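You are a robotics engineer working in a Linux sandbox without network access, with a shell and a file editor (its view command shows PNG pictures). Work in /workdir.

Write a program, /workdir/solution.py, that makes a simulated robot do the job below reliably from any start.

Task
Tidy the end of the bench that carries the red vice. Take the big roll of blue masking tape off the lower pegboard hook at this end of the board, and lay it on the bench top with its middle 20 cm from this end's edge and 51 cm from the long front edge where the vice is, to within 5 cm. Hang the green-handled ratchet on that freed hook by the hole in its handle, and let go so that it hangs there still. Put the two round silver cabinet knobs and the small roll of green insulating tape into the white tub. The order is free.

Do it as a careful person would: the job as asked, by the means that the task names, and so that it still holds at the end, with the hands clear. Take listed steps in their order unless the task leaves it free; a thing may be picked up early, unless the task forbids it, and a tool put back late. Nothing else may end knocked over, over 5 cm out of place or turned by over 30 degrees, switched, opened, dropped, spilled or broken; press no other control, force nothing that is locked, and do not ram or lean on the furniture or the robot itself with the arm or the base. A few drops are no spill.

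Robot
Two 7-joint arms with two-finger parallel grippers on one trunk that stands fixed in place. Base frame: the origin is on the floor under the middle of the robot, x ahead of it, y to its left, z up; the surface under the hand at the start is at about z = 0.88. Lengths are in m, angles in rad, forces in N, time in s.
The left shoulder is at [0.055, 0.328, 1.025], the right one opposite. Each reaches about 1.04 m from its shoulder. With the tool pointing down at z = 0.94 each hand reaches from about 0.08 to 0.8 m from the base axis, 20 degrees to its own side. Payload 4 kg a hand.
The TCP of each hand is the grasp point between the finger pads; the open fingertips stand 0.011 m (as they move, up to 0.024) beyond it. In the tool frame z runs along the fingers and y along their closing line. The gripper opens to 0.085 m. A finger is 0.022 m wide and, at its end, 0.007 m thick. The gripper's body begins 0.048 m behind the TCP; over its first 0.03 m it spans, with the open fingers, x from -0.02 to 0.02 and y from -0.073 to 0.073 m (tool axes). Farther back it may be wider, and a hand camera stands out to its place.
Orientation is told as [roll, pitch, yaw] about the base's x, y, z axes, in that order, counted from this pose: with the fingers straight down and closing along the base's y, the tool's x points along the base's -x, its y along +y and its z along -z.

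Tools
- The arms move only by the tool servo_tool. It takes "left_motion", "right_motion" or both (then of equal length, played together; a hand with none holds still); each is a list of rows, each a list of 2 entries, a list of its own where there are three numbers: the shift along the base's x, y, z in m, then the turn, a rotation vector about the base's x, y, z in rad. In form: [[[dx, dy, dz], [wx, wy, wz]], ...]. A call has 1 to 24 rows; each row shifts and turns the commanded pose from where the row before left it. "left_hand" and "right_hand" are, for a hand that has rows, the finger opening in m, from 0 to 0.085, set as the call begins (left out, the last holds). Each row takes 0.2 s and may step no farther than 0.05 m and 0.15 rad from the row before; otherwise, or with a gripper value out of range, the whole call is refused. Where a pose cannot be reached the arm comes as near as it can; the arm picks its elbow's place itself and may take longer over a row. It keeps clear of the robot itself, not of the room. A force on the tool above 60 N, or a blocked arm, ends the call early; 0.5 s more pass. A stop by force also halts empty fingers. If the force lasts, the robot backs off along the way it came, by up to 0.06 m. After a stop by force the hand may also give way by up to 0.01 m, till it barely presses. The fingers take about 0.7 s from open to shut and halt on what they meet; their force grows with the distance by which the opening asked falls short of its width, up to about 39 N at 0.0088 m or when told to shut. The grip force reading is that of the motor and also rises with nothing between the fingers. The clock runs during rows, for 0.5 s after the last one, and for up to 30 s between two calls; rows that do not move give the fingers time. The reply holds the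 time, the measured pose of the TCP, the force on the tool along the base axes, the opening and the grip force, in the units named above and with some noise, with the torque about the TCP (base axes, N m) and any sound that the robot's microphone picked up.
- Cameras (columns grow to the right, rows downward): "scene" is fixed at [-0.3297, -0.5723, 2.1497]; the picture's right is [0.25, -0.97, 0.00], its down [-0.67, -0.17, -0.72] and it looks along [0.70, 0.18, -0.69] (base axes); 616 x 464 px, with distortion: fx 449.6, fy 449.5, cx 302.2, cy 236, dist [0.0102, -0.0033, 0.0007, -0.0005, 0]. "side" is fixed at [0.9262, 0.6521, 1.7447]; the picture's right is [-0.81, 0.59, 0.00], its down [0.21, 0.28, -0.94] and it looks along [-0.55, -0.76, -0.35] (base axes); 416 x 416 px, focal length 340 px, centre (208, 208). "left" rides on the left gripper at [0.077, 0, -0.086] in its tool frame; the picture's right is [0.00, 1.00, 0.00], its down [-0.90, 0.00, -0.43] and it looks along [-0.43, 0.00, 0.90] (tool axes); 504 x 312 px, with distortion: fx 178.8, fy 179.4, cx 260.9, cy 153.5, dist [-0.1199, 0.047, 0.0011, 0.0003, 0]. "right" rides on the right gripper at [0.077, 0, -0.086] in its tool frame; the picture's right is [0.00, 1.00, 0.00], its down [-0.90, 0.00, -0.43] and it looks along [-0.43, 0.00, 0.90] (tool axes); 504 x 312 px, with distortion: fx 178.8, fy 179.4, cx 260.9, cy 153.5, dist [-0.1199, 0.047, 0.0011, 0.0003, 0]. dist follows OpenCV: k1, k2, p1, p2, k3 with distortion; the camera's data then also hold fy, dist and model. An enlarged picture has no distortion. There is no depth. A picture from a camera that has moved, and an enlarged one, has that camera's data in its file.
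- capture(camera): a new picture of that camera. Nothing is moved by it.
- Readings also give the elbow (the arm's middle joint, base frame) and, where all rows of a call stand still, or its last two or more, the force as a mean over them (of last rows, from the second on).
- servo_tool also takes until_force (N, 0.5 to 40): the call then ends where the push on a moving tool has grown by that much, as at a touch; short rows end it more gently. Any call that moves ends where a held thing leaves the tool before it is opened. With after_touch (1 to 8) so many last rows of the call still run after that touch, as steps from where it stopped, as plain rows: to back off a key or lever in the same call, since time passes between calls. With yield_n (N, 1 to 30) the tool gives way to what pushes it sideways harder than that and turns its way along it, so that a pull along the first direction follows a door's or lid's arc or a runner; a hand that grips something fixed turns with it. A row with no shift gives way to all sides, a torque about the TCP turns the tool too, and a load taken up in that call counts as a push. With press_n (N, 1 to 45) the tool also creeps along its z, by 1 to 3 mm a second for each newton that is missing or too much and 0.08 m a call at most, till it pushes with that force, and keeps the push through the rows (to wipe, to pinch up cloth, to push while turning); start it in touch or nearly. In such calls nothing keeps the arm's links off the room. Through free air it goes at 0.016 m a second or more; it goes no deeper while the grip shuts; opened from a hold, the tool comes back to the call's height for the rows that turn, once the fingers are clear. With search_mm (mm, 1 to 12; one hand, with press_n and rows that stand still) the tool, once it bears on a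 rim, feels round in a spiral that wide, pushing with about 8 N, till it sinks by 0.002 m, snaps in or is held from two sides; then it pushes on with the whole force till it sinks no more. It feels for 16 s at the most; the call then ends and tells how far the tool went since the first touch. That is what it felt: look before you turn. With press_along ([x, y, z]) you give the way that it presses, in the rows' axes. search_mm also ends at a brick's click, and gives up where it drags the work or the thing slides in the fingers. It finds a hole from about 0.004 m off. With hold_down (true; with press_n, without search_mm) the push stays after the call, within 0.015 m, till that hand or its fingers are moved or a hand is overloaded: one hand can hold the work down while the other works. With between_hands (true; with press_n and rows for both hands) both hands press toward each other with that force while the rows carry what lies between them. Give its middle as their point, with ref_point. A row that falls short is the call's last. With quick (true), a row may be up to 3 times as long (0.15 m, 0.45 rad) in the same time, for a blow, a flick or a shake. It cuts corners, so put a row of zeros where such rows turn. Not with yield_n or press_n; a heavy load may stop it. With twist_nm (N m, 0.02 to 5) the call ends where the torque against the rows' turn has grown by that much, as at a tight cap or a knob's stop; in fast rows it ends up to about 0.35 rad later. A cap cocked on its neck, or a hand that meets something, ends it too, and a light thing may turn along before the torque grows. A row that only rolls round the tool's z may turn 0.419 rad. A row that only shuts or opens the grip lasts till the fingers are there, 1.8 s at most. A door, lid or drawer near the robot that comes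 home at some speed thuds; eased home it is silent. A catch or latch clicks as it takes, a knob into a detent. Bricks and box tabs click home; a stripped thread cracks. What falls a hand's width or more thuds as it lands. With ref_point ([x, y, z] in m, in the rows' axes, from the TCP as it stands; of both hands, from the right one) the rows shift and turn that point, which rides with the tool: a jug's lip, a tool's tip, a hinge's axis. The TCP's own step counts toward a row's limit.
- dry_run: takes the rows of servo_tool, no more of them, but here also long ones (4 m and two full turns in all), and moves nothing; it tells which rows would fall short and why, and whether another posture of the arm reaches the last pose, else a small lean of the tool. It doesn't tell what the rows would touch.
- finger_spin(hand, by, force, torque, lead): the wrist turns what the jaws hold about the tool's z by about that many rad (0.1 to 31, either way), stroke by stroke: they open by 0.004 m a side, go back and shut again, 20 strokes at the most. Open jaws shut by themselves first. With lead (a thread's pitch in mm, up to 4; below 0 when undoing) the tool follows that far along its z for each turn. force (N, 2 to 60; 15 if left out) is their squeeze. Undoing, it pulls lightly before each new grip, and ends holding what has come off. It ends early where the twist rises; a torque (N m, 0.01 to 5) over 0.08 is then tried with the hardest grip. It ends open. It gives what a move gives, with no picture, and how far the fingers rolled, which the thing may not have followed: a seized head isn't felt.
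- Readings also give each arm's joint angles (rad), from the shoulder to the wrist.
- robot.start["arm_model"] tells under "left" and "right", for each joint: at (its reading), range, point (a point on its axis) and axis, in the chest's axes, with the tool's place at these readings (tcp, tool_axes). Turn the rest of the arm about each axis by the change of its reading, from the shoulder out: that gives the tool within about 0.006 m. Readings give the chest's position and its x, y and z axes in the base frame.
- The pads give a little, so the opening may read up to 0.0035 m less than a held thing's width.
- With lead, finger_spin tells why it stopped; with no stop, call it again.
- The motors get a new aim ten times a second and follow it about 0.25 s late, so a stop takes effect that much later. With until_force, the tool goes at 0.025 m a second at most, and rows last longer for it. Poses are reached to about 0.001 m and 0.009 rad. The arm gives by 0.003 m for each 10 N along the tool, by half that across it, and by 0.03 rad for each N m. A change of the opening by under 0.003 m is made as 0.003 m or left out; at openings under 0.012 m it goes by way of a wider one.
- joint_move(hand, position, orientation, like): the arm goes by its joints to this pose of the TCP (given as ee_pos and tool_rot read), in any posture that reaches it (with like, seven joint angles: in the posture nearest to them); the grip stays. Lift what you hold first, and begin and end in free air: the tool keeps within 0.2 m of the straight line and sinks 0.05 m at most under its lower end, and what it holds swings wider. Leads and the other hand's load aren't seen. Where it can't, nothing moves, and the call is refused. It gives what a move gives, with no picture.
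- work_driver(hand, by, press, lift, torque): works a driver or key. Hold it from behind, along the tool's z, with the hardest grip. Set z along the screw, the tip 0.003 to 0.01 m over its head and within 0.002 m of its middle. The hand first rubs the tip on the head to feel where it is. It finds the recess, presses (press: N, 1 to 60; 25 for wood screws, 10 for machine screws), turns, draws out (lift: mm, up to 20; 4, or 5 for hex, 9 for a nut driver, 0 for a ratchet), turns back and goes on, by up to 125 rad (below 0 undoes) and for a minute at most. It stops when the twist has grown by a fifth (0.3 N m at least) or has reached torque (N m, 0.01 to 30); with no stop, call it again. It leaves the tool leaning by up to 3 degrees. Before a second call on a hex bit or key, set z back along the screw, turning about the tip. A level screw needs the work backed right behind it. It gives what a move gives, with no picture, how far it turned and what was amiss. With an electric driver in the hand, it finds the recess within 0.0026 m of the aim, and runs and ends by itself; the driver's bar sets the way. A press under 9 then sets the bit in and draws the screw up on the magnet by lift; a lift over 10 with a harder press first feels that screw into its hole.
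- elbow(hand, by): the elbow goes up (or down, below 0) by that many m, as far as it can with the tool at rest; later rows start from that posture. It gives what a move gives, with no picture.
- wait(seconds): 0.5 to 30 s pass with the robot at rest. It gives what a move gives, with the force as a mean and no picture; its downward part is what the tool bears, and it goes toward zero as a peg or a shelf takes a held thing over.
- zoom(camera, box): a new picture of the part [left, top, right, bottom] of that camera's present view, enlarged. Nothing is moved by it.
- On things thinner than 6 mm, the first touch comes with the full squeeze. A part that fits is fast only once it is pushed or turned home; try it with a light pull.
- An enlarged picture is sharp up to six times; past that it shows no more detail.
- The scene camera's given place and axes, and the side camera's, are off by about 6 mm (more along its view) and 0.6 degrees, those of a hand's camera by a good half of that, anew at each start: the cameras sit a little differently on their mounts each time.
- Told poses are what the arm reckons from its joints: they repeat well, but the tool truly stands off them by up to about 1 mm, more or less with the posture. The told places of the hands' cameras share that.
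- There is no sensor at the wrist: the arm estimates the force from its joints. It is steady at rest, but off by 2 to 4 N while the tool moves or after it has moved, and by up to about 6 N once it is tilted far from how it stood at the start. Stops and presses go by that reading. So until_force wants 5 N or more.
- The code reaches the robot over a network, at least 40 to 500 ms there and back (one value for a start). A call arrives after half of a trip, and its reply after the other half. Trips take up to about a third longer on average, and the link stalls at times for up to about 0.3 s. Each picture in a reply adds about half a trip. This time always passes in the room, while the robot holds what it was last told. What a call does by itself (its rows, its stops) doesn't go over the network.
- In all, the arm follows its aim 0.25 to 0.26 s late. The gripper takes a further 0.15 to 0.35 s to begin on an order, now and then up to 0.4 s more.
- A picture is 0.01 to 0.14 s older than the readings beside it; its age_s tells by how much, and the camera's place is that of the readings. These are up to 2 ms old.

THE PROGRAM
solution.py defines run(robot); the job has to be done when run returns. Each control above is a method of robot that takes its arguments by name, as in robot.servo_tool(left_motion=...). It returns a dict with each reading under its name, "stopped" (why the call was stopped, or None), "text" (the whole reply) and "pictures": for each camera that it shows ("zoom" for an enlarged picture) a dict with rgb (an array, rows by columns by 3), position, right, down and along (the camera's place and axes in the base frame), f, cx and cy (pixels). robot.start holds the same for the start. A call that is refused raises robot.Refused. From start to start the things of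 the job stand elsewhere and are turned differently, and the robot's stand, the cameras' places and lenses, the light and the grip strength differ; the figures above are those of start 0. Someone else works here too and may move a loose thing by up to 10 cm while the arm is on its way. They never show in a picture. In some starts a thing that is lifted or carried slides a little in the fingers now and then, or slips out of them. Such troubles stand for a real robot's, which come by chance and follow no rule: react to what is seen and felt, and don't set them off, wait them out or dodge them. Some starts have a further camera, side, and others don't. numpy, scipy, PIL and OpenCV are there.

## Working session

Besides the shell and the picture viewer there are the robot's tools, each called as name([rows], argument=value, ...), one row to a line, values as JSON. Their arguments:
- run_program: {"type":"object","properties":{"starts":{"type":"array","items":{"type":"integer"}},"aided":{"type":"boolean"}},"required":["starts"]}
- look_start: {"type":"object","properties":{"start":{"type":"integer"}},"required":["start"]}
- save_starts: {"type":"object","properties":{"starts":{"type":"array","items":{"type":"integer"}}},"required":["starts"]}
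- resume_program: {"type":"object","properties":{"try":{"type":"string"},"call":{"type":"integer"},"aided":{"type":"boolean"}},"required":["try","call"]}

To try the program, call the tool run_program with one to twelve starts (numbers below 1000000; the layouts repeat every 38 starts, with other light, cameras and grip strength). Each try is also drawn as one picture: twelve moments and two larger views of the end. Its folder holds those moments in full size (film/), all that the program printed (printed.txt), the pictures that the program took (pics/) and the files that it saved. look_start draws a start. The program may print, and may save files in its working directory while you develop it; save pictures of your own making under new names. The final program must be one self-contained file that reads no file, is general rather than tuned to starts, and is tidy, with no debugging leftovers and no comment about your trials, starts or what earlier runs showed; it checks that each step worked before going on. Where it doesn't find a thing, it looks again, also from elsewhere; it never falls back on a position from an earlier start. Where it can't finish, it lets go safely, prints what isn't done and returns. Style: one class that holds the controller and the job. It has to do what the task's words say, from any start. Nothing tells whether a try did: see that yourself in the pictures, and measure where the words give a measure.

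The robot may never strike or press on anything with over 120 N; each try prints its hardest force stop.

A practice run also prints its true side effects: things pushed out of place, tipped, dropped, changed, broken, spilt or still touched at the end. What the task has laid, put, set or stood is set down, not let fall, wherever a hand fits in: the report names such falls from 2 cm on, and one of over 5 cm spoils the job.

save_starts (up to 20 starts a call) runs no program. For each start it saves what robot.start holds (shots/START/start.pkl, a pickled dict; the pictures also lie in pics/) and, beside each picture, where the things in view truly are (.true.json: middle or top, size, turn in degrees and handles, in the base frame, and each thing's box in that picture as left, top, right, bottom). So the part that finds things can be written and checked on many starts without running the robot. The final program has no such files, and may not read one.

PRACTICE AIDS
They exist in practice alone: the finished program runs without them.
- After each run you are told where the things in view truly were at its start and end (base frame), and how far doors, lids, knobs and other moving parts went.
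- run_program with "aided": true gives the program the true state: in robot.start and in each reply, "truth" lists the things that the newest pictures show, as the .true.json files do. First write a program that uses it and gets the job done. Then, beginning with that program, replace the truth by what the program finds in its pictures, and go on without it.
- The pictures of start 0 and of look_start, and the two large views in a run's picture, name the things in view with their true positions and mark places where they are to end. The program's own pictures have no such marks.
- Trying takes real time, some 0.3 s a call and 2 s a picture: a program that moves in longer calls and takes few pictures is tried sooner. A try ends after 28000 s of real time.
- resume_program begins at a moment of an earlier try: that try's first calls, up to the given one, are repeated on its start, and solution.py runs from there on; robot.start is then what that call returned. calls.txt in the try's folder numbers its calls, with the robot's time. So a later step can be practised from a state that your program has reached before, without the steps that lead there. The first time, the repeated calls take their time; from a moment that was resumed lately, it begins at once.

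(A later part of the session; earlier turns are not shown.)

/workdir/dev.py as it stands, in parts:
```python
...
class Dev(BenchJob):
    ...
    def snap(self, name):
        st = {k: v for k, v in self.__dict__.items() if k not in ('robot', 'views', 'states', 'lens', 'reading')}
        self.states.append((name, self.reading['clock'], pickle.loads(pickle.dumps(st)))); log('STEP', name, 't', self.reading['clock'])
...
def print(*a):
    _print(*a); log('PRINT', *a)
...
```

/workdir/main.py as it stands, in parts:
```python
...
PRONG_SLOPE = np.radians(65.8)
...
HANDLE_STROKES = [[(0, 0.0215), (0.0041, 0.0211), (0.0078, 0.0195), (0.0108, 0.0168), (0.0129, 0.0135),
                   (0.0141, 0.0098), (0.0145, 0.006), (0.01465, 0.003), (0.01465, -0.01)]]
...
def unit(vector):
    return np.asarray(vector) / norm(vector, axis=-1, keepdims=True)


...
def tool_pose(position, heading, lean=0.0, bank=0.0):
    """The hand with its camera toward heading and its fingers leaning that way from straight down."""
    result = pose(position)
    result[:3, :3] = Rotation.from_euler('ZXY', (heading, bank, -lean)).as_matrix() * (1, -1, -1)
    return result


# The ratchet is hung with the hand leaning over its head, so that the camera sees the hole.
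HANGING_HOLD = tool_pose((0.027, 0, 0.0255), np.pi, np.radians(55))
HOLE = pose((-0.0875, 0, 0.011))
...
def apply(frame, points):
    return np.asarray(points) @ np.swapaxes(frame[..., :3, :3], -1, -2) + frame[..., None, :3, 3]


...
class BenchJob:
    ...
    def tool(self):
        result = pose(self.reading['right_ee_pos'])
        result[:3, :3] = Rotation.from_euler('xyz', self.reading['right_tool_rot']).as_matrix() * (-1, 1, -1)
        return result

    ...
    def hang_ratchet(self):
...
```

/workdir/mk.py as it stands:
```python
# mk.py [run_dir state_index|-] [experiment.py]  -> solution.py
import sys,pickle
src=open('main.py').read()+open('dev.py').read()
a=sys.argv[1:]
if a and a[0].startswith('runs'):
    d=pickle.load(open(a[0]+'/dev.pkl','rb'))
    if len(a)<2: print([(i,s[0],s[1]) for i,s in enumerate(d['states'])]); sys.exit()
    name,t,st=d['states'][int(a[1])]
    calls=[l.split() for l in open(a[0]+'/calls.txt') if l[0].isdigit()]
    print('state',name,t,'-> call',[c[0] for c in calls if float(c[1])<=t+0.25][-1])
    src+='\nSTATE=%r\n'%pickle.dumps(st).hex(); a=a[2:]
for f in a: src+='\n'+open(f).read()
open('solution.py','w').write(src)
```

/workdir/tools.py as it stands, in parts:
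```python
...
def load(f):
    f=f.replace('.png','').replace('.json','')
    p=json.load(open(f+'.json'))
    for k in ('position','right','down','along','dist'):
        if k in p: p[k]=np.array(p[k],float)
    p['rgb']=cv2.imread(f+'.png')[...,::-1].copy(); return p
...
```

View /workdir/tmp.png

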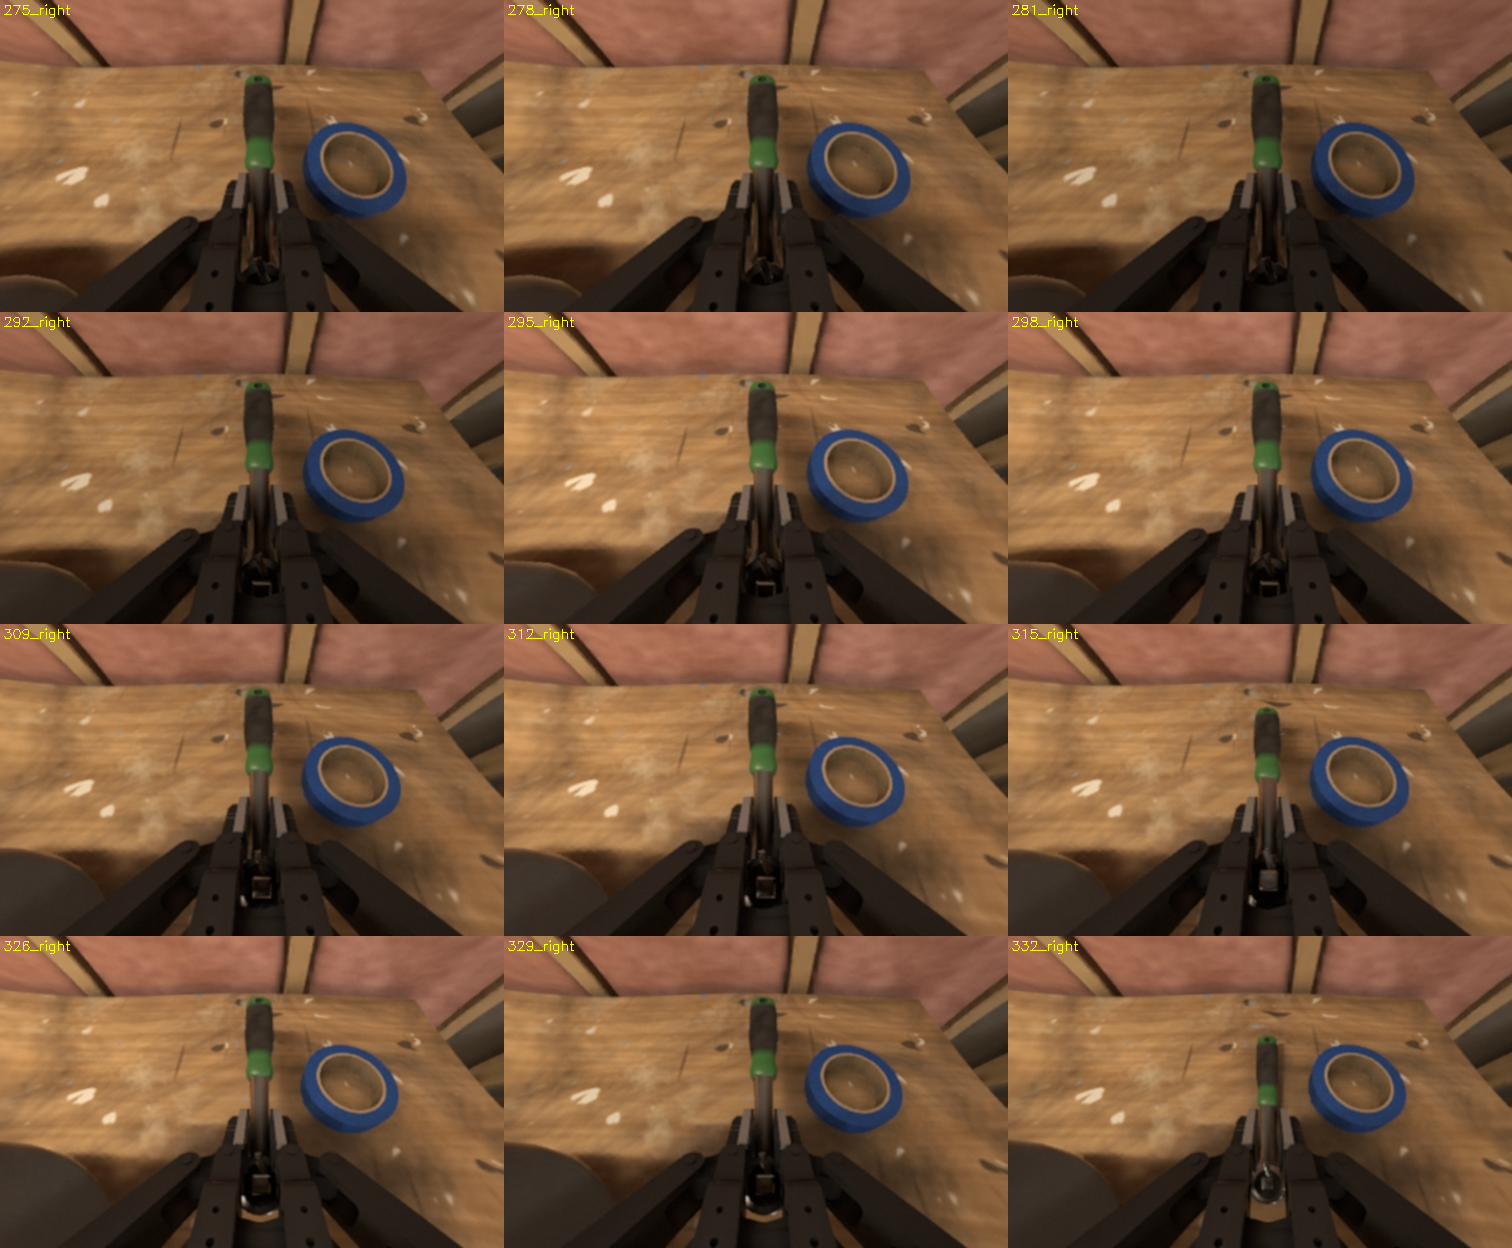

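```bash
cd /workdir && cat > t1.py <<'EOF'
from main import *
from tools import load
import json
for x,ns in ((0.033,(275,278,281)),(0.041,(292,295,298)),(0.049,(309,312,315)),(0.056,(326,329,332))):
    H=tool_pose((x,0,0.0275),np.pi,np.radians(55))
    for n in ns:
        p=load('runs/031_start4/pics/%d_right.png'%n)
        im=p['rgb'].astype(float); g=im[...,1]-(im[...,0]+im[...,2])/2
        m=(g>14)&(im[...,1]>im[...,0]); m[:,:240]=0; m[:,280:]=0
        nl,lb,st,ce=cv2.connectedComponentsWithStats(m.astype('uint8'))
        c=sorted([(ce[i][1],st[i][4]) for i in range(1,nl) if st[i][4]>25])
        K=np.array([[p['f'],0,p['cx']],[0,p['fy'],p['cy']],[0,0,1]])
        L=np.eye(4); L[:3,0]=(0,1,0); L[:3,1]=(-0.9,0,-0.43); L[:3,2]=(-0.43,0,0.9); L[:3,3]=(0.077,0,-0.086)
        pts=apply(inv(L)@inv(H),[(-0.09,0,0.0195),(-0.009,0,0.0195)])
        uv=cv2.projectPoints(pts,np.zeros(3),np.zeros(3),K,p['dist'])[0][:,0,1]
        print(x,n,np.round(c,1).tolist(),uv.round(1),pts[0].round(3))
EOF
python3 t1.py
```

```text
0.033 275 [[79.4, 165.0], [153.0, 797.0]] [ 83.6 153.2] [-0.    -0.071  0.179]
0.033 278 [[79.4, 162.0], [152.9, 798.0]] [ 83.6 153.2] [-0.    -0.071  0.179]
0.033 281 [[79.3, 157.0], [152.9, 789.0]] [ 83.6 153.2] [-0.    -0.071  0.179]
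0.041 292 [[73.7, 137.0], [143.0, 716.0]] [ 78.6 144.4] [-0.    -0.078  0.183]
0.041 295 [[73.8, 145.0], [142.9, 726.0]] [ 78.6 144.4] [-0.    -0.078  0.183]
0.041 298 [[73.8, 145.0], [142.9, 724.0]] [ 78.6 144.4] [-0.    -0.078  0.183]
0.049 309 [[68.4, 130.0], [133.9, 680.0]] [ 73.9 136.2] [-0.    -0.085  0.187]
0.049 312 [[68.4, 131.0], [133.9, 680.0]] [ 73.9 136.2] [-0.    -0.085  0.187]
0.049 315 [[86.9, 79.0], [142.0, 545.0]] [ 73.9 136.2] [-0.    -0.085  0.187]
0.056 326 [[64.9, 117.0], [127.2, 637.0]] [ 69.9 129.3] [-0.    -0.091  0.19 ]
0.056 329 [[65.0, 113.0], [127.3, 625.0]] [ 69.9 129.3] [-0.    -0.091  0.19 ]
0.056 332 [[103.6, 104.0], [158.7, 384.0]] [ 69.9 129.3] [-0.    -0.091  0.19 ]
```

```bash
cd /workdir && sed -i 's/HANGING_HOLD = tool_pose((0.027, 0, 0.0255)/HANGING_HOLD = tool_pose((0.042, 0, 0.026)/' main.py && python3 mk.py runs/028_start1 && cat > e.py <<'EOF'
def EXPERIMENT(j):
    j.reading=j.robot.wait(seconds=0.5); j.aim=j.tool()
    def tr(tag):
        th=j.robot.capture(camera='scene')['truth']; th=th['things'] if isinstance(th,dict) else th
        print(tag,[(t['centre'],t['tilt']) for t in th if t['name']=='ratchet'])
    seat=j.seat
    def s():
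        j.robot.wait(seconds=3); tr('released'); seat(); tr('seated')
    j.seat=s
    j.hang_ratchet(); tr('end')
EOF
python3 mk.py runs/028_start1 15 e.py
```

```text
[(0, 'deliver tape', 30.7), (1, 'pick tape', 30.7), (2, 'put ', 70.2), (3, 'deliver knob', 82.1), (4, 'pick knob', 82.1), (5, 'put ', 98.4), (6, 'deliver knob', 111.5), (7, 'pick knob', 111.5), (8, 'put ', 129.2), (9, 'deliver ratchet', 143.3), (10, 'pick ratchet', 143.3), (11, 'put ', 162.4), (12, 'unhook_roll ', 179.8), (13, 'deliver roll', 201.9), (14, 'put ', 201.9), (15, 'hang_ratchet ', 214.4), (16, 'pick ratchet', 218.4), (17, 'thread ', 230.7), (18, 'seat ', 256.8), (19, 'deliver ratchet', 331.2), (20, 'deliver ratchet', 379.9), (21, 'deliver ratchet', 433.1), (22, 'deliver ratchet', 481.9), (23, 'deliver ratchet', 526.8), (24, 'hang_ratchet ', 575.1), (25, 'hang_ratchet ', 625.6), (26, 'hang_ratchet ', 677.0), (27, 'hang_ratchet ', 726.5), (28, 'hang_ratchet ', 773.0), (29, 'end', 832.8)]
state hang_ratchet  214.4 -> call 84
```

resume_program(try="runs/028_start1", call=84, aided=true)

```text
start 1: the program crashed; ended at 216 s after 2 calls; force stops 0; side effects: none; picture: runs/032_start1/film.png
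truly, at the start (base frame, m): masking tape middle [0.402, -0.794, 1.591], turned -11.0 degrees; ratchet middle [0.396, -0.448, 0.896], turned 44.0 degrees; bottom right pegboard hook top [0.402, -0.761, 1.629], turned 180.0 degrees; insulating tape middle [0.438, -0.289, 0.889], turned -11.0 degrees; weighing tub inside top [0.643, -0.212, 0.883], turned -114.0 degrees; cabinet knob middle [0.345, -0.33, 0.892], turned -28.0 degrees; cabinet knob middle [0.451, -0.172, 0.892], turned -45.0 degrees; vice jaw middle [0.34, -0.097, 0.958], slid to 0.0 (shut 0.0, open 0.064); weighing tub middle [0.643, -0.212, 0.905], turned -114.0 degrees; vice screw handle middle [0.316, -0.007, 0.93], turned to 0.0 degrees (shut 0.0, open 3840.0); bench grinder wheels middle [0.77, -0.43, 1.005], turned to 0.0 degrees (shut 0.0, open 180.0)
truly, at the end (base frame, m): 
truly, parts that move: vice jaw slides from 0 (shut) to 64 (open) mm: 0 at the start, 0 to 0 on the way, 0 at the end; vice screw handle turns from 0 (shut) to 3840 (open) degrees: 0 at the start, 0 to 0 on the way, 0 at the end; bench grinder wheels turns from 0 (shut) to 180 (open) degrees: 0 at the start, 0 to 0 on the way, 0 at the end; bench grinder switch turns from -7 (shut) to 7 (open) degrees: -7 at the start, -7 to -7 on the way, -7 at the end
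Traceback (most recent call last):
  File "solution.py", line 1186, in run
    try: (EXPERIMENT or Dev.work)(job)
         ~~~~~~~~~~~~~~~~~~~~~~~~^^^^^
  File "solution.py", line 1201, in EXPERIMENT
    j.hang_ratchet(); tr('end')
    ~~~~~~~~~~~~~~^^
  File "solution.py", line 1173, in f
    self.snap(n + ' ' + ' '.join(x for x in a if isinstance(x, str))); return getattr(BenchJob, n)(self, *a)
    ~~~~~~~~~^^^^^^^^^^^^^^^^^^^^^^^^^^^^^^^^^^^^^^^^^^^^^^^^^^^^^^^^
  File "solution.py", line 1169, in snap
    self.states.append((name, self.reading['clock'], pickle.loads(pickle.dumps(st)))); log('STEP', name, 't', self.reading['clock'])
                                                                  ~~~~~~~~~~~~^^^^
AttributeError: Can't get local object 'EXPERIMENT.<locals>.s'

Traceback (most recent call last):
  File "solution.py", line 1188, in run
    finish(job)
    ~~~~~~^^^^^
  File "solution.py", line 1180, in finish
    job.snap('end')
    ~~~~~~~~^^^^^^^
  File "solution.py", line 1169, in snap
    self.states.append((name, self.reading['clock'], pickle.loads(pickle.dumps(st)))); log('STEP', name, 't', self.reading['clock'])
                                                                  ~~~~~~~~~~~~^^^^
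AttributeError: Can't get local object 'EXPERIMENT.<locals>.s'
```

```bash
cd /workdir && python3 - <<'EOF'
s=open('dev.py').read()
s=s.replace("if k not in ('robot', 'views', 'states', 'lens', 'reading')}","if k not in ('robot', 'views', 'states', 'lens', 'reading') and not callable(v)}")
open('dev.py','w').write(s)
EOF
python3 mk.py runs/028_start1 15 e.py
```

```text
state hang_ratchet  214.4 -> call 84
```

resume_program(try="runs/028_start1", call=84, aided=true)

```text
start 1: the program ran to its end; ended at 289 s after 54 calls; force stops 0; side effects: ratchet is still touched; picture: runs/033_start1/film.png
truly, at the start (base frame, m): masking tape middle [0.402, -0.794, 1.591], turned -11.0 degrees; ratchet middle [0.396, -0.448, 0.896], turned 44.0 degrees; bottom right pegboard hook top [0.402, -0.761, 1.629], turned 180.0 degrees; insulating tape middle [0.438, -0.289, 0.889], turned -11.0 degrees; weighing tub inside top [0.643, -0.212, 0.883], turned -114.0 degrees; cabinet knob middle [0.345, -0.33, 0.892], turned -28.0 degrees; cabinet knob middle [0.451, -0.172, 0.892], turned -45.0 degrees; vice jaw middle [0.34, -0.097, 0.958], slid to 0.0 (shut 0.0, open 0.064); weighing tub middle [0.643, -0.212, 0.905], turned -114.0 degrees; vice screw handle middle [0.316, -0.007, 0.93], turned to 0.0 degrees (shut 0.0, open 3840.0); bench grinder wheels middle [0.77, -0.43, 1.005], turned to 0.0 degrees (shut 0.0, open 180.0)
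truly, at the end (base frame, m): 
truly, parts that move: vice jaw slides from 0 (shut) to 64 (open) mm: 0 at the start, 0 to 0 on the way, 0 at the end; vice screw handle turns from 0 (shut) to 3840 (open) degrees: 0 at the start, 0 to 0 on the way, 0 at the end; bench grinder wheels turns from 0 (shut) to 180 (open) degrees: 0 at the start, 0 to 0 on the way, 0 at the end
released []
 "solution.py", line 1173, in f
    self.snap(n + ' ' + ' '.join(x for x in a if isinstance(x, str))); return getattr(BenchJob, n)(self, *a)
                                                                              ~~~~~~~~~~~~~~~~~~~~^^^^^^^^^^
  File "solution.py", line 1032, in seat
    self.move(pose(-0.016 * off) @ seated, step=0.004, touch=28)
    ~~~~~~~~~^^^^^^^^^^^^^^^^^^^^^^^^^^^^^^^^^^^^^^^^^^^^^^^^^^^
  File "solution.py", line 346, in move
    return self.follow(way(self.aim, *stops, step=step), opening, touch)
           ~~~~~~~~~~~^^^^^^^^^^^^^^^^^^^^^^^^^^^^^^^^^^^^^^^^^^^^^^^^^^
  File "solution.py", line 1133, in follow
    try: return super().follow(poses, opening, touch)
                ~~~~~~~~~~~~~~^^^^^^^^^^^^^^^^^^^^^^^
  File "solution.py", line 342, in follow
    raise RuntimeError('the arm fell short of its aim')
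RuntimeError: the arm fell short of its aim
```

```bash
cd /workdir && grep -v '^ *File\|^  *~' runs/033_start1/log.txt | cut -c1-250 | head -70
```

```text
STEP hang_ratchet  t 216.0
  mv t=218.3 (0.4195 -0.3801 1.1600) hlb [-90.0, 0.0, 0.0] err [-0.5 -0.1 -0. ] w 0.0364 F [2.8, -0.1, -0.9] q [-0.0, 0.1, 0.1, 1.4, -0.0, 1.7, -1.4] el 1.44  
STEP pick ratchet t 219.6
  mv t=222.0 (0.5074 -0.4632 0.9635) hlb [-90.0, 55.0, 0.0] err [0.4 0.9 0.1] w 0.0403 F [0.4, 1.5, -2.4] q [0.3, 0.6, 0.0, 1.8, 0.9, 1.3, -2.4] el 1.37  
SPOT ratchet view 0 score 1.09 (0.5070 -0.5920 0.8800) yaw 89.3 shift [ 0. -4.]
  mv t=228.0 (0.5066 -0.5468 0.9062) hlb [-90.0, 55.0, 0.0] err [-0.4  0.2  0.2] w 0.0403 F [1.5, 0.3, -0.7] q [0.2, 0.7, 0.1, 1.8, 1.1, 1.1, -2.4] el 1.34  
  mv t=229.8 (0.5066 -0.5466 0.9062) hlb [-90.0, 55.0, 0.0] err [-0.4  0.4  0.2] w 0.0151 F [1.5, 0.3, -1.0] q [0.2, 0.7, 0.1, 1.8, 1.1, 1.1, -2.4] el 1.34  
  mv t=231.7 (0.5067 -0.4646 0.9641) hlb [-90.0, 55.0, 0.0] err [-0.3  0.5  0.7] w 0.0151 F [0.9, 0.5, -3.8] q [0.3, 0.6, 0.1, 1.8, 0.9, 1.3, -2.4] el 1.37  
STEP thread  t 231.7
  mv t=236.0 (0.4351 -0.5427 1.5607) hlb [-86.0, 85.0, -2.0] err [-0.2  0.4  1.4] w 0.0151 F [0.7, 1.5, -4.8] q [0.4, 0.2, 0.2, 0.8, 1.5, 1.7, -1.0] el 1.43  
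  mv t=237.9 (0.3345 -0.5424 1.5604) hlb [-86.0, 85.0, -2.0] err [-0.8  0.7  1.1] w 0.0151 F [0.0, 0.6, -3.5] q [0.5, -0.0, 0.2, 1.1, 1.6, 1.9, -1.1] el 1.44  
  mv t=239.7 (0.3857 -0.5423 1.5702) hlb [-85.0, 85.0, -2.0] err [0.4 0.8 0.9] w 0.0151 F [-0.1, 1.1, -5.0] q [0.5, 0.1, 0.2, 1.0, 1.6, 1.8, -1.0] el 1.44  
TRACE prong view 3 1.84 (0.4024 -0.7248 1.6478) shift [-0.6  1.2  0.8]
TRACE cap view 4 2.29 (0.3983 -0.6671 1.6259) shift [ 1.5 -5.7  3.8]
  mv t=242.6 (0.3777 -0.5481 1.6232) hlb [-86.0, 83.0, -2.0] err [1.  0.5 0.6] w 0.0151 F [0.7, 0.4, -3.8] q [0.4, 0.2, 0.2, 0.6, 1.5, 1.8, -0.7] el 1.44  
TRACE cap view 5 2.50 (0.3889 -0.6745 1.6738) shift [-0.5  0.5 -0.3]
  mv t=244.6 (0.3798 -0.5890 1.6168) hlb [-86.0, 83.0, -2.0] err [0.4 0.5 1. ] w 0.0151 F [0.4, 1.3, -3.8] q [0.3, 0.2, 0.2, 0.6, 1.4, 1.7, -0.8] el 1.44  
TRACE cap view 6 2.43 (0.3919 -0.7163 1.6674) shift [ 0.6 -0.8  0.2]
  mv t=246.2 (0.3795 -0.5903 1.6101) hlb [-86.0, 83.0, -2.0] err [0.1 1.3 1. ] w 0.0151 F [0.9, 0.6, -3.6] q [0.3, 0.2, 0.2, 0.7, 1.4, 1.7, -0.8] el 1.44  
  mv t=247.0 (0.3797 -0.5927 1.6086) hlb [-86.0, 83.0, -2.0] err [0.6 0.3 0.9] w 0.0151 F [0.7, 0.9, -4.3] q [0.3, 0.2, 0.2, 0.7, 1.4, 1.7, -0.8] el 1.44  
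  mv t=248.5 (0.3797 -0.5973 1.5985) hlb [-86.0, 83.0, -2.0] err [0.5 0.4 0.7] w 0.0151 F [1.3, 1.7, -4.7] q [0.3, 0.1, 0.2, 0.8, 1.4, 1.7, -0.9] el 1.44  
TRACE cap view 7 2.27 (0.3905 -0.7235 1.6542) shift [-1.1  1.1  5.3]
  mv t=250.7 (0.3796 -0.5859 1.6178) hlb [-86.0, 81.0, -2.0] err [0.4 1.  0.4] w 0.0151 F [0.6, -0.8, -4.3] q [0.3, 0.2, 0.3, 0.5, 1.4, 1.7, -0.7] el 1.43  
  mv t=251.5 (0.3760 -0.5471 1.6250) hlb [-86.0, 80.0, -2.0] err [-0.2  0.5  0.8] w 0.0151 F [0.2, 0.6, -4.5] q [0.4, 0.3, 0.3, 0.4, 1.5, 1.8, -0.6] el 1.43  
TRACE cap view 8 2.53 (0.3879 -0.6728 1.6755) shift [ 1.   2.7 -0.1]
  mv t=253.5 (0.3792 -0.5874 1.6163) hlb [-86.0, 80.0, -2.0] err [-0.1  0.3  0.7] w 0.0151 F [0.5, 1.0, -4.1] q [0.3, 0.2, 0.3, 0.5, 1.4, 1.7, -0.7] el 1.44  
TRACE cap view 9 2.45 (0.3905 -0.7134 1.6658) shift [-0.3  0.1 -0.1]
  mv t=255.0 (0.3793 -0.5894 1.6094) hlb [-86.0, 80.0, -2.0] err [0.  1.2 0.2] w 0.0151 F [0.2, 2.3, -4.4] q [0.3, 0.2, 0.3, 0.6, 1.4, 1.7, -0.7] el 1.44  
  mv t=255.9 (0.3800 -0.5918 1.6091) hlb [-86.0, 80.0, -2.0] err [0.4 0.3 0.7] w 0.0151 F [0.8, 2.3, -3.4] q [0.3, 0.2, 0.3, 0.6, 1.4, 1.7, -0.7] el 1.44  
  mv t=257.4 (0.3797 -0.5968 1.5991) hlb [-86.0, 80.0, -2.0] err [ 0.1 -0.   0.7] w 0.0151 F [0.4, 1.5, -3.6] q [0.3, 0.2, 0.3, 0.7, 1.4, 1.7, -0.8] el 1.44  
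TRACE cap view 10 2.28 (0.3905 -0.7207 1.6534) shift [-0.8  2.1  5. ]
  mv t=259.2 (0.3795 -0.5889 1.6193) hlb [-86.0, 78.0, -2.0] err [0.1 0.2 0.1] w 0.0151 F [-0.1, 1.6, -5.0] q [0.2, 0.3, 0.3, 0.3, 1.3, 1.8, -0.6] el 1.43  
  mv t=261.2 (0.3762 -0.5498 1.6268) hlb [-86.0, 78.0, -2.0] err [-0.4  0.3 -1.2] w 0.0151 F [-0.1, 0.9, -5.1] q [0.3, 0.4, 0.3, 0.0, 1.3, 1.8, -0.4] el 1.41  
TRACE cap view 11 2.59 (0.3867 -0.6742 1.6768) shift [-0.6  1.6  0.6]
  mv t=263.1 (0.3792 -0.5925 1.6196) hlb [-85.0, 77.0, -2.0] err [-0.5  0.7  0.4] w 0.0151 F [0.6, 0.6, -4.0] q [0.2, 0.3, 0.4, 0.3, 1.2, 1.7, -0.5] el 1.42  
TRACE cap view 12 2.44 (0.3908 -0.7168 1.6677) shift [ 0.4  0.6 -0.2]
  mv t=264.6 (0.3802 -0.5966 1.6135) hlb [-85.0, 77.0, -2.0] err [0.4 0.  0.4] w 0.0151 F [1.6, 2.0, -4.5] q [0.3, 0.3, 0.4, 0.4, 1.2, 1.7, -0.6] el 1.43  
  mv t=265.5 (0.3799 -0.5963 1.6129) hlb [-85.0, 77.0, -2.0] err [0.3 0.6 0.9] w 0.0151 F [2.1, 1.3, -3.5] q [0.3, 0.3, 0.4, 0.4, 1.2, 1.7, -0.6] el 1.43  
  mv t=266.9 (0.3800 -0.6007 1.6023) hlb [-85.0, 77.0, -2.0] err [0.4 0.8 0.2] w 0.0151 F [0.3, 1.6, -4.9] q [0.3, 0.2, 0.4, 0.5, 1.2, 1.7, -0.7] el 1.43  
TRACE cap view 13 2.20 (0.3917 -0.7251 1.6504) shift [ 0.3 -0.   0. ]
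  mv t=269.1 (0.3800 -0.6054 1.5924) hlb [-85.0, 77.0, -2.0] err [0.4 1.  0.2] w 0.0151 F [1.2, 0.3, -3.8] q [0.3, 0.2, 0.4, 0.6, 1.2, 1.7, -0.7] el 1.44  
TRACE cap view 14 2.07 (0.3915 -0.7303 1.6398) shift [ 0.1 -0.6 -0.7]
  mv t=271.5 (0.3798 -0.6052 1.5916) hlb [-85.0, 77.0, -2.0] err [ 0.9 -6.7  3.7] w 0.0151 F [0.6, -2.2, -2.8] q [0.3, 0.2, 0.4, 0.6, 1.2, 1.7, -0.8] el 1.44 stopped in row 5 (right hand): the force on the tool changed by as much as was asked; the  
  mv t=272.5 (0.3796 -0.6059 1.5923) hlb [-86.0, 76.0, -2.0] err [-0.   0.5  0.1] w 0.0151 F [0.4, 1.3, -4.3] q [0.3, 0.2, 0.4, 0.6, 1.2, 1.7, -0.7] el 1.44  
CAUGHT True
  mv t=275.0 (0.3784 -0.6157 1.5717) hlb [-86.0, 85.0, -2.0] err [-1.  -1.3  2.4] w 0.0151 F [2.4, -2.9, 0.0] q [0.4, 0.0, 0.4, 1.0, 1.5, 1.6, -1.0] el 1.45  
TRACE cap view 15 2.21 (0.3903 -0.7330 1.6366) shift [ 0.6 -1.3 -1. ]
  mv t=277.6 (0.3786 -0.6159 1.5721) hlb [-86.0, 85.0, -2.0] err [-0.8 -1.5  2.8] w 0.0356 F [1.2, 2.0, -2.2] q [0.4, 0.0, 0.4, 1.0, 1.5, 1.6, -1.0] el 1.45  
  mv t=279.8 (0.3731 -0.5250 1.5887) hlb [-86.0, 85.0, -2.0] err [0.1 0.8 0.6] w 0.0356 F [-0.9, 0.1, -2.0] q [0.6, 0.1, 0.3, 0.9, 1.6, 1.8, -1.0] el 1.44  
PRINT released []
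STEP seat  t 279.8
  mv t=285.8 (0.3912 -0.6752 1.6706) hlb [-90.0, 93.0, 0.0] err [-0.1  0.2  0.8] w 0.0115 F [0.0, 3.0, -1.7] q [0.1, 0.3, 0.4, 0.5, 1.3, 1.4, -0.8] el 1.43  
  mv t=289.0 (0.3912 -0.7005 1.6438) hlb [-90.0, 95.0, 1.0] err [-0.1 10.9 10.1] w 0.0115 F [2.3, 18.0, 16.2] q [0.1, 0.2, 0.4, 0.8, 1.4, 1.3, -1.0] el 1.44  clock: 289.0
left_ee_pos: [0.3736, 0.3367, 1.129]
left_tool_rot: [-0.002, 0.0, 0.0]
left_contact_force: [-1.9, 0.7, 0.3]
left_torque: [-0.08, -0.35, 0.18]
left_opening: 0.0851
left_gripper_force: 0.1
left_joint angles: [-1.862, -0.26, -1.45, 1.567, -0.26, 1.606, -2.735]
left_elbow: [0.0821, 0.217, 1
PRINT  "solution.py", line 1173, in f
    self.snap(n + ' ' + ' '.join(x for x in a if isinstance(x, str))); return getattr(BenchJob, n)(self, *a)
    self.move(pose(-0.016 * off) @ seated, step=0.004, touch=28)
    return self.follow(way(self.aim, *stops, step=step), opening, touch)
    try: return super().follow(poses, opening, touch)
    raise RuntimeError('the arm fell short of its aim')
RuntimeError: the arm fell short of its aim

STEP end t 289.0
```

View /workdir/runs/033_start1/film.png

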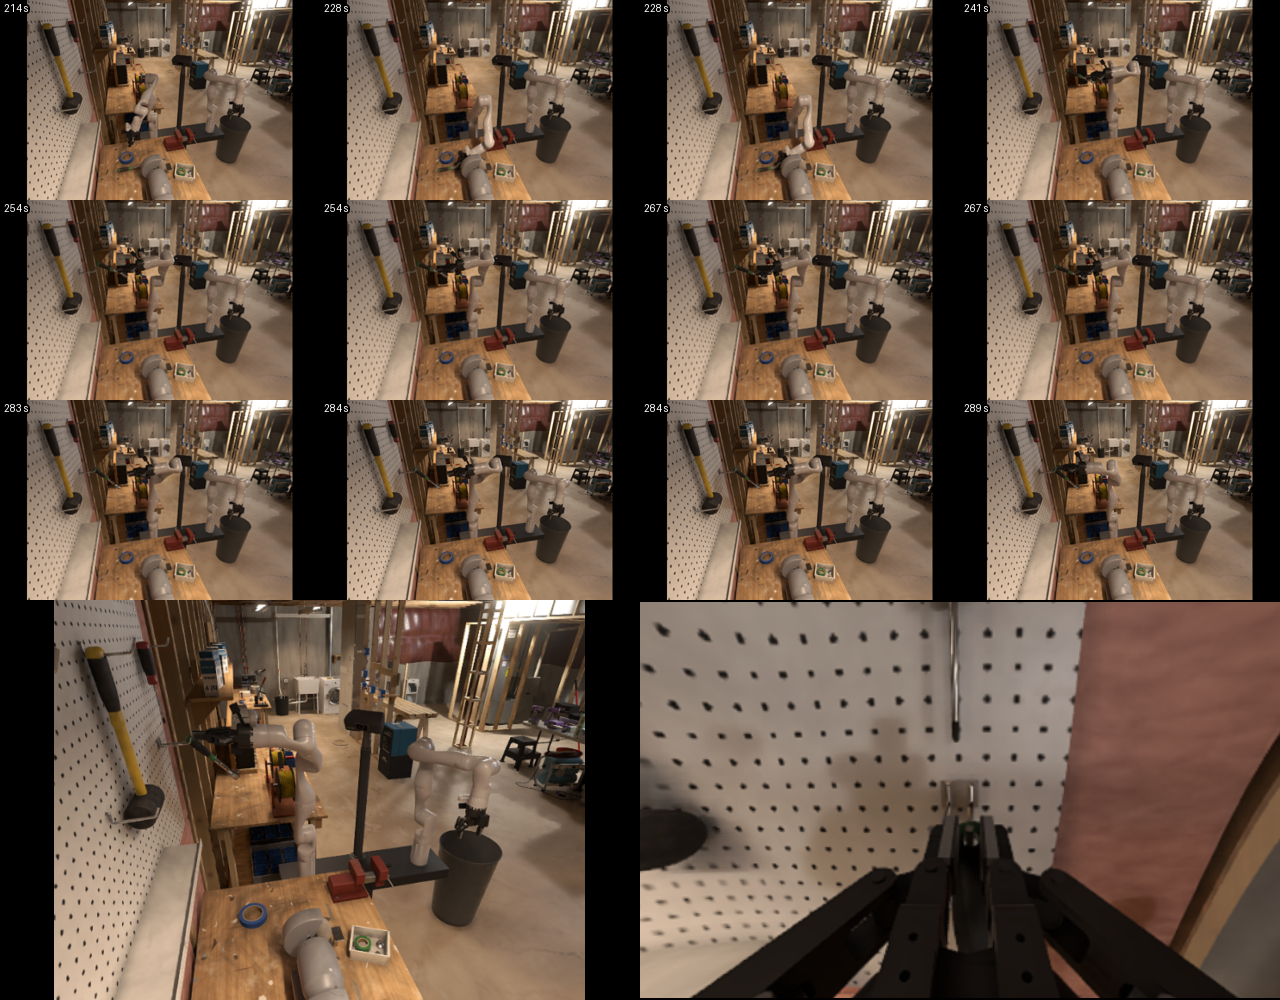

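```bash
cd /workdir && cat dv.py; python3 dv.py 033_start1 0 1 3 4 6 7 12 13 14 15; for s in 1 2 3 4 5 7 8 15; do echo "== $s"; grep 'TRACE\|CAUGHT\|SPOT ratchet' runs/028_start$s/log.txt | head -12 | cut -c1-120; done
```

```text
# dv.py run idx idx ... -> tmp.png of dev views
import pickle,sys,cv2
from tools import mos
d=pickle.load(open(f'runs/{sys.argv[1]}/dev.pkl','rb'))
L=[d['views'][int(i)]['rgb'][...,::-1].copy() for i in sys.argv[2:]]
for im,i in zip(L,sys.argv[2:]): cv2.putText(im,i,(3,14),0,0.5,(0,255,255),1)
cv2.imwrite('tmp.png',mos(L,min(len(L),3 if len(L)>4 else 2)))
== 1
SPOT ratchet view 22 score 0.87 (0.3992 -0.4458 0.8800) yaw 44.1 shift [3.6 2. ]
SPOT ratchet view 23 score 0.82 (0.5070 -0.5880 0.8800) yaw 90.0 shift [ 1. -2.]
SPOT ratchet view 28 score 1.06 (0.5050 -0.5930 0.8800) yaw 91.4 shift [-2. -5.]
TRACE prong view 31 1.96 (0.4023 -0.7253 1.6478) shift [-0.7  0.7  0.8]
TRACE cap view 32 2.58 (0.3888 -0.6753 1.6722) shift [-2.1  0.9  0.4]
TRACE cap view 33 2.55 (0.3900 -0.7166 1.6667) shift [-0.5 -1.  -0.7]
TRACE cap view 34 2.38 (0.3922 -0.7233 1.6505) shift [ 0.4 -0.2  0.5]
CAUGHT True
== 2
SPOT ratchet view 75 score 0.86 (0.4899 -0.5078 0.8800) yaw 170.2 shift [-1.   0.2]
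SPOT ratchet view 76 score 0.90 (0.5060 -0.5830 0.8800) yaw 89.3 shift [0. 3.]
SPOT ratchet view 81 score 1.11 (0.5050 -0.5880 0.8800) yaw 91.6 shift [-1. -5.]
TRACE prong view 84 2.05 (0.4020 -0.7257 1.6484) shift [-1.   0.3  1.4]
TRACE cap view 85 2.60 (0.3874 -0.6744 1.6730) shift [-3.2  0.1  0.5]
TRACE cap view 86 2.46 (0.3905 -0.7158 1.6670) shift [-0.3 -0.3 -0.3]
TRACE cap view 87 2.21 (0.3916 -0.7236 1.6517) shift [ 0.9 -0.7  0.5]
CAUGHT True
== 3
SPOT ratchet view 22 score 0.79 (0.5677 -0.5637 0.8800) yaw 174.2 shift [-1.   0.1]
SPOT ratchet view 23 score 0.88 (0.5190 -0.4940 0.8800) yaw 88.4 shift [0. 2.]
SPOT ratchet view 28 score 1.04 (0.5188 -0.5000 0.8800) yaw 90.7 shift [-0.2 -6. ]
SPOT ratchet view 39 score 1.05 (0.5179 -0.4997 0.8800) yaw 91.1 shift [-2.1 -1.9]
TRACE prong view 42 1.59 (0.4526 -0.7745 1.6476) shift [1.6 1.5 0.6]
TRACE cap view 43 2.31 (0.4327 -0.7234 1.6748) shift [-2.3  2.   4.3]
TRACE cap view 44 2.30 (0.4413 -0.7637 1.6653) shift [-0.6  1.2 -0.4]
TRACE cap view 45 1.97 (0.4414 -0.7726 1.6503) shift [ 0.3 -0.7 -0.3]
CAUGHT True
== 4
SPOT ratchet view 80 score 0.82 (0.4363 -0.3615 0.8800) yaw -137.3 shift [-2.1 -0.7]
SPOT ratchet view 81 score 0.85 (0.5050 -0.5890 0.8800) yaw 90.7 shift [-1. -3.]
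SPOT ratchet view 86 score 1.11 (0.5040 -0.5941 0.8800) yaw 93.7 shift [-1.  -5.1]
TRACE prong view 89 1.58 (0.4024 -0.7256 1.6480) shift [-0.6  0.4  1. ]
TRACE cap view 90 2.66 (0.3897 -0.6663 1.6885) shift [-2.2  9.  16.2]
SPOT ratchet view 100 score 1.11 (0.5050 -0.5810 0.8800) yaw 90.9 shift [-1.  5.]
SPOT ratchet view 101 score 1.13 (0.5041 -0.5820 0.8800) yaw 93.2 shift [-0.9 -1.1]
TRACE prong view 104 1.77 (0.4024 -0.7260 1.6481) shift [-0.6  0.   1.1]
TRACE cap view 105 2.68 (0.3900 -0.6694 1.6850) shift [-0.9  7.3 12.8]
TRACE cap view 106 2.53 (0.3904 -0.7013 1.6708) shift [ 0.3  2.8 -1.8]
TRACE cap view 107 2.22 (0.3908 -0.7233 1.6505) shift [0.3 0.  0.1]
CAUGHT True
== 5
SPOT ratchet view 44 score 0.88 (0.5455 -0.5129 0.8800) yaw 28.4 shift [2.7 1.3]
SPOT ratchet view 55 score 0.85 (0.5147 -0.5259 0.8800) yaw 26.9 shift [1.3 1.8]
SPOT ratchet view 56 score 0.84 (0.5050 -0.5870 0.8800) yaw 90.7 shift [1. 1.]
SPOT ratchet view 70 score 1.07 (0.5042 -0.5940 0.8800) yaw 92.9 shift [-0.9 -3. ]
TRACE prong view 73 2.24 (0.4004 -0.7258 1.6465) shift [-0.6  2.2 -0.5]
TRACE cap view 74 2.58 (0.3867 -0.6724 1.6744) shift [-3.9  2.6  4.9]
TRACE cap view 75 2.63 (0.3903 -0.7143 1.6644) shift [ 0.7  1.  -0.9]
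TRACE cap view 76 2.47 (0.3899 -0.7238 1.6492) shift [ 0.5  0.1 -0.7]
CAUGHT True
== 7
SPOT ratchet view 84 score 0.93 (0.5840 -0.5710 0.8800) yaw 90.6 shift [1. 5.]
SPOT ratchet view 85 score 0.84 (0.5070 -0.5850 0.8800) yaw 89.3 shift [1. 1.]
SPOT ratchet view 90 score 1.10 (0.5049 -0.5940 0.8800) yaw 92.3 shift [-2.1 -9. ]
SPOT ratchet view 101 score 1.12 (0.5050 -0.5921 0.8800) yaw 91.8 shift [-1. -1.]
TRACE prong view 104 2.07 (0.4009 -0.7268 1.6472) shift [-2.1 -0.8  0.2]
TRACE cap view 105 2.57 (0.3888 -0.6762 1.6726) shift [-3.2  0.6  2.4]
TRACE cap view 106 2.53 (0.3912 -0.7183 1.6649) shift [ 0.3 -0.8 -0.7]
TRACE cap view 107 2.36 (0.3890 -0.7245 1.6508) shift [-0.   0.2 -0.2]
CAUGHT True
== 8
SPOT ratchet view 22 score 0.87 (0.3224 -0.5738 0.8800) yaw 6.7 shift [3.  0.4]
SPOT ratchet view 33 score 0.87 (0.4390 -0.6342 0.8800) yaw 76.9 shift [-0.3  3.1]
SPOT ratchet view 34 score 0.87 (0.4560 -0.6330 0.8800) yaw 90.0 shift [0. 1.]
SPOT ratchet view 39 score 1.08 (0.4540 -0.6400 0.8800) yaw 92.3 shift [-2. -7.]
SPOT ratchet view 50 score 1.08 (0.4540 -0.6400 0.8800) yaw 92.1 shift [-1.9 -3. ]
TRACE prong view 53 1.84 (0.3532 -0.7751 1.6467) shift [ 0.2 -1.1 -0.3]
TRACE cap view 54 2.55 (0.3396 -0.7228 1.6722) shift [-2.4  0.1 -0.1]
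TRACE cap view 55 2.52 (0.3436 -0.7618 1.6713) shift [1.  2.3 5.7]
TRACE cap view 56 2.27 (0.3418 -0.7709 1.6502) shift [0.7 1.9 0.5]
CAUGHT True
== 15
SPOT ratchet view 33 score 1.07 (0.4554 -0.5014 0.8800) yaw -26.2 shift [-1.8  0.9]
SPOT ratchet view 34 score 1.09 (0.4420 -0.5660 0.8800) yaw 92.3 shift [-2.  0.]
SPOT ratchet view 39 score 1.03 (0.4450 -0.5678 0.8800) yaw 90.0 shift [ 3.  -1.8]
TRACE prong view 42 1.65 (0.5532 -0.7759 1.6472) shift [2.2 0.1 0.2]
TRACE cap view 43 2.56 (0.5243 -0.7294 1.6727) shift [ 0.6  0.7 -0.8]
TRACE cap view 44 2.64 (0.5411 -0.7676 1.6664) shift [-0.6 -0.7 -0.2]
TRACE cap view 45 2.40 (0.5424 -0.7731 1.6505) shift [0.5 0.1 0.3]
CAUGHT True
```

View /workdir/tmp.png

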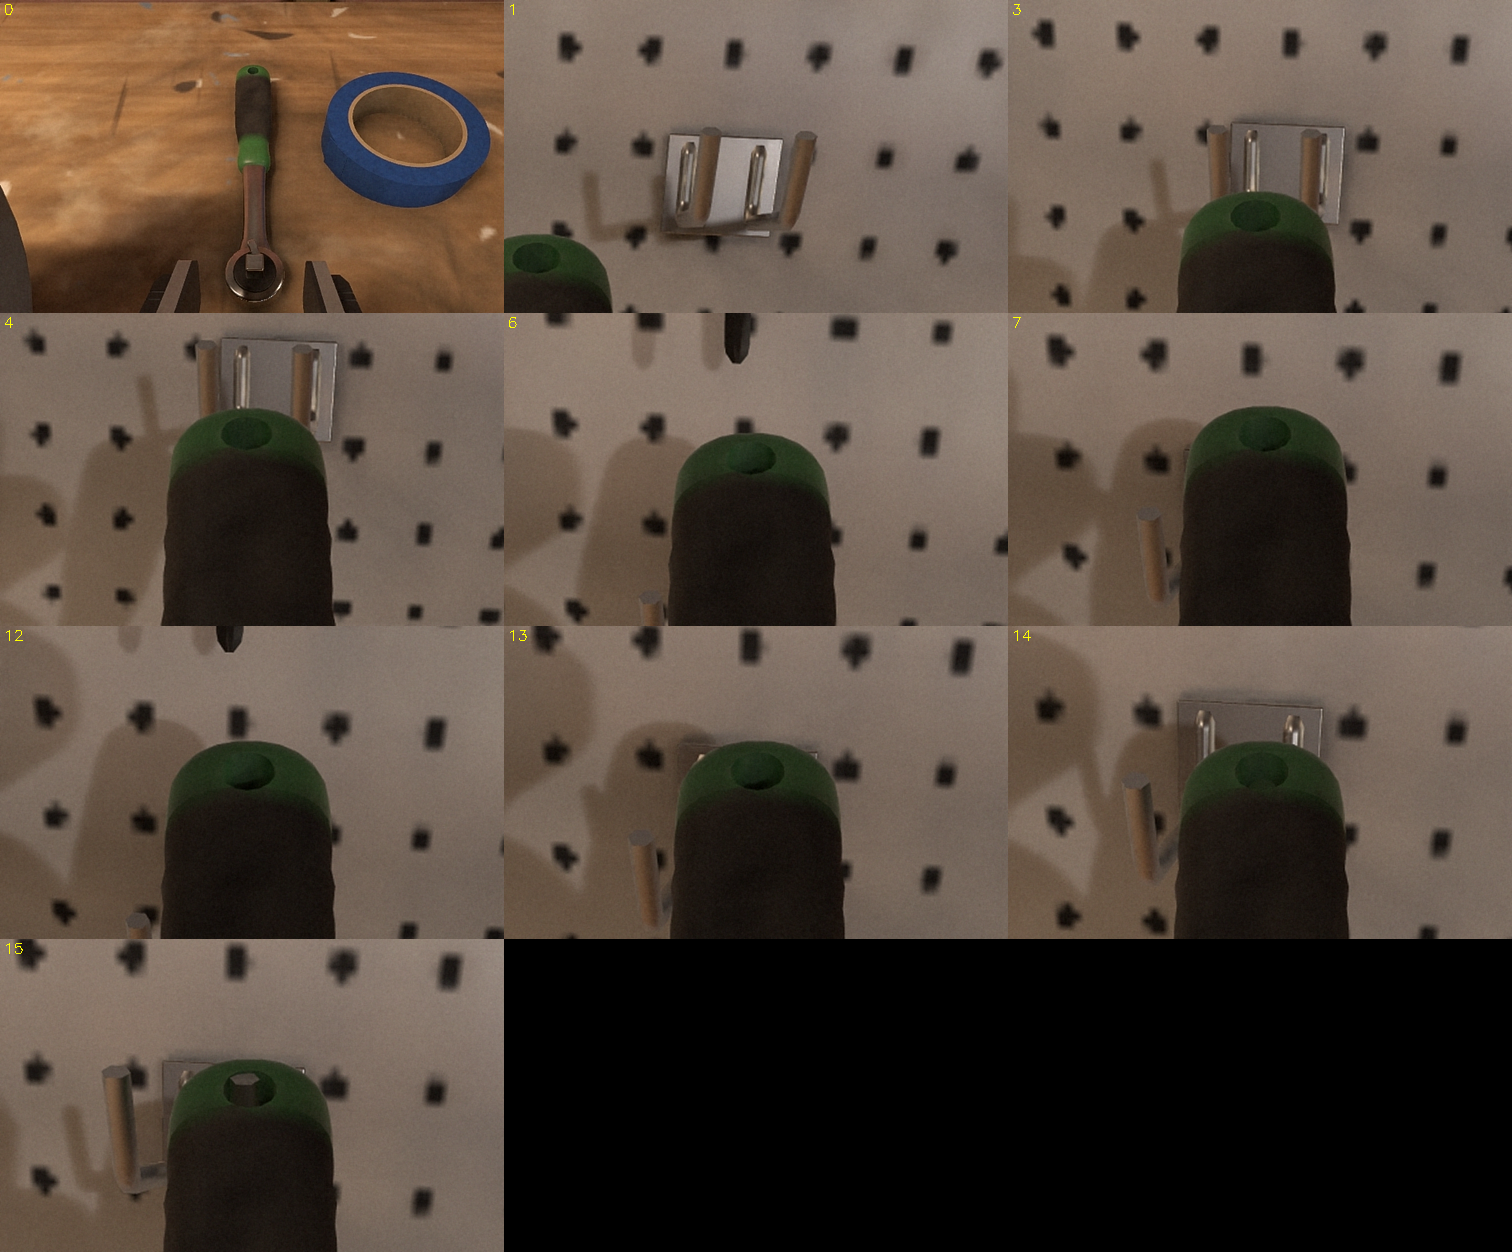

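```bash
cd /workdir && cat ed.py && cat > t2.py <<'EOF'
from main import *
import pickle
d=pickle.load(open('runs/033_start1/dev.pkl','rb'))
# silhouettes of the cap, back-projected on a model surface, in the hole's frame (prong true)
tip=np.array([0.3915,-0.7257,1.647]); ax=np.array([0,np.cos(PRONG_SLOPE),np.sin(PRONG_SLOPE)])
old=np.array(HANDLE_STROKES[0])
z=0.009*np.sqrt(np.clip(1-(old[:,0]/0.01465)**2,0,1))
S=np.c_[old[:,0],old[:,1]-z/np.tan(np.radians(38)),z]; print((S*1000).round(1))
for i,est,pitch in ((13,(0.3917,-0.7251,1.6504),62),(14,(0.3915,-0.7303,1.6398),62),(15,(0.3903,-0.7330,1.6366),53)):
    v=d['views'][i]; est=np.array(est); cam=v['camera'][:3,3]
    ray=unit(est-cam); n=np.array([0,ax[2],-ax[1]])
    print(i,'dist',norm(est-cam).round(4),'off axis along ray mm',(((est-tip)@n)/(ray@n)*1000).round(1))
EOF
python3 t2.py
```

```text
class Ed:
    def __init__(s,f='main.py'): s.f=f; s.s=open(f).read()
    def rep(s,a,b,n=1):
        assert s.s.count(a)==n,(a,s.s.count(a)); s.s=s.s.replace(a,b)
    def between(s,a,b,new):
        i=s.s.index(a); j=s.s.index(b,i); s.s=s.s[:i]+new+s.s[j:]
    def save(s): open(s.f,'w').write(s.s)
[[  0.   10.    9. ]
 [  4.1  10.    8.6]
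 [  7.8   9.7   7.6]
 [ 10.8   9.    6.1]
 [ 12.9   8.    4.3]
 [ 14.1   6.7   2.4]
 [ 14.5   4.4   1.3]
 [ 14.6   3.    0. ]
 [ 14.6 -10.    0. ]]
13 dist 0.1951 off axis along ray mm 1.1
14 dist 0.1951 off axis along ray mm 1.6
15 dist 0.196 off axis along ray mm 2.7
```

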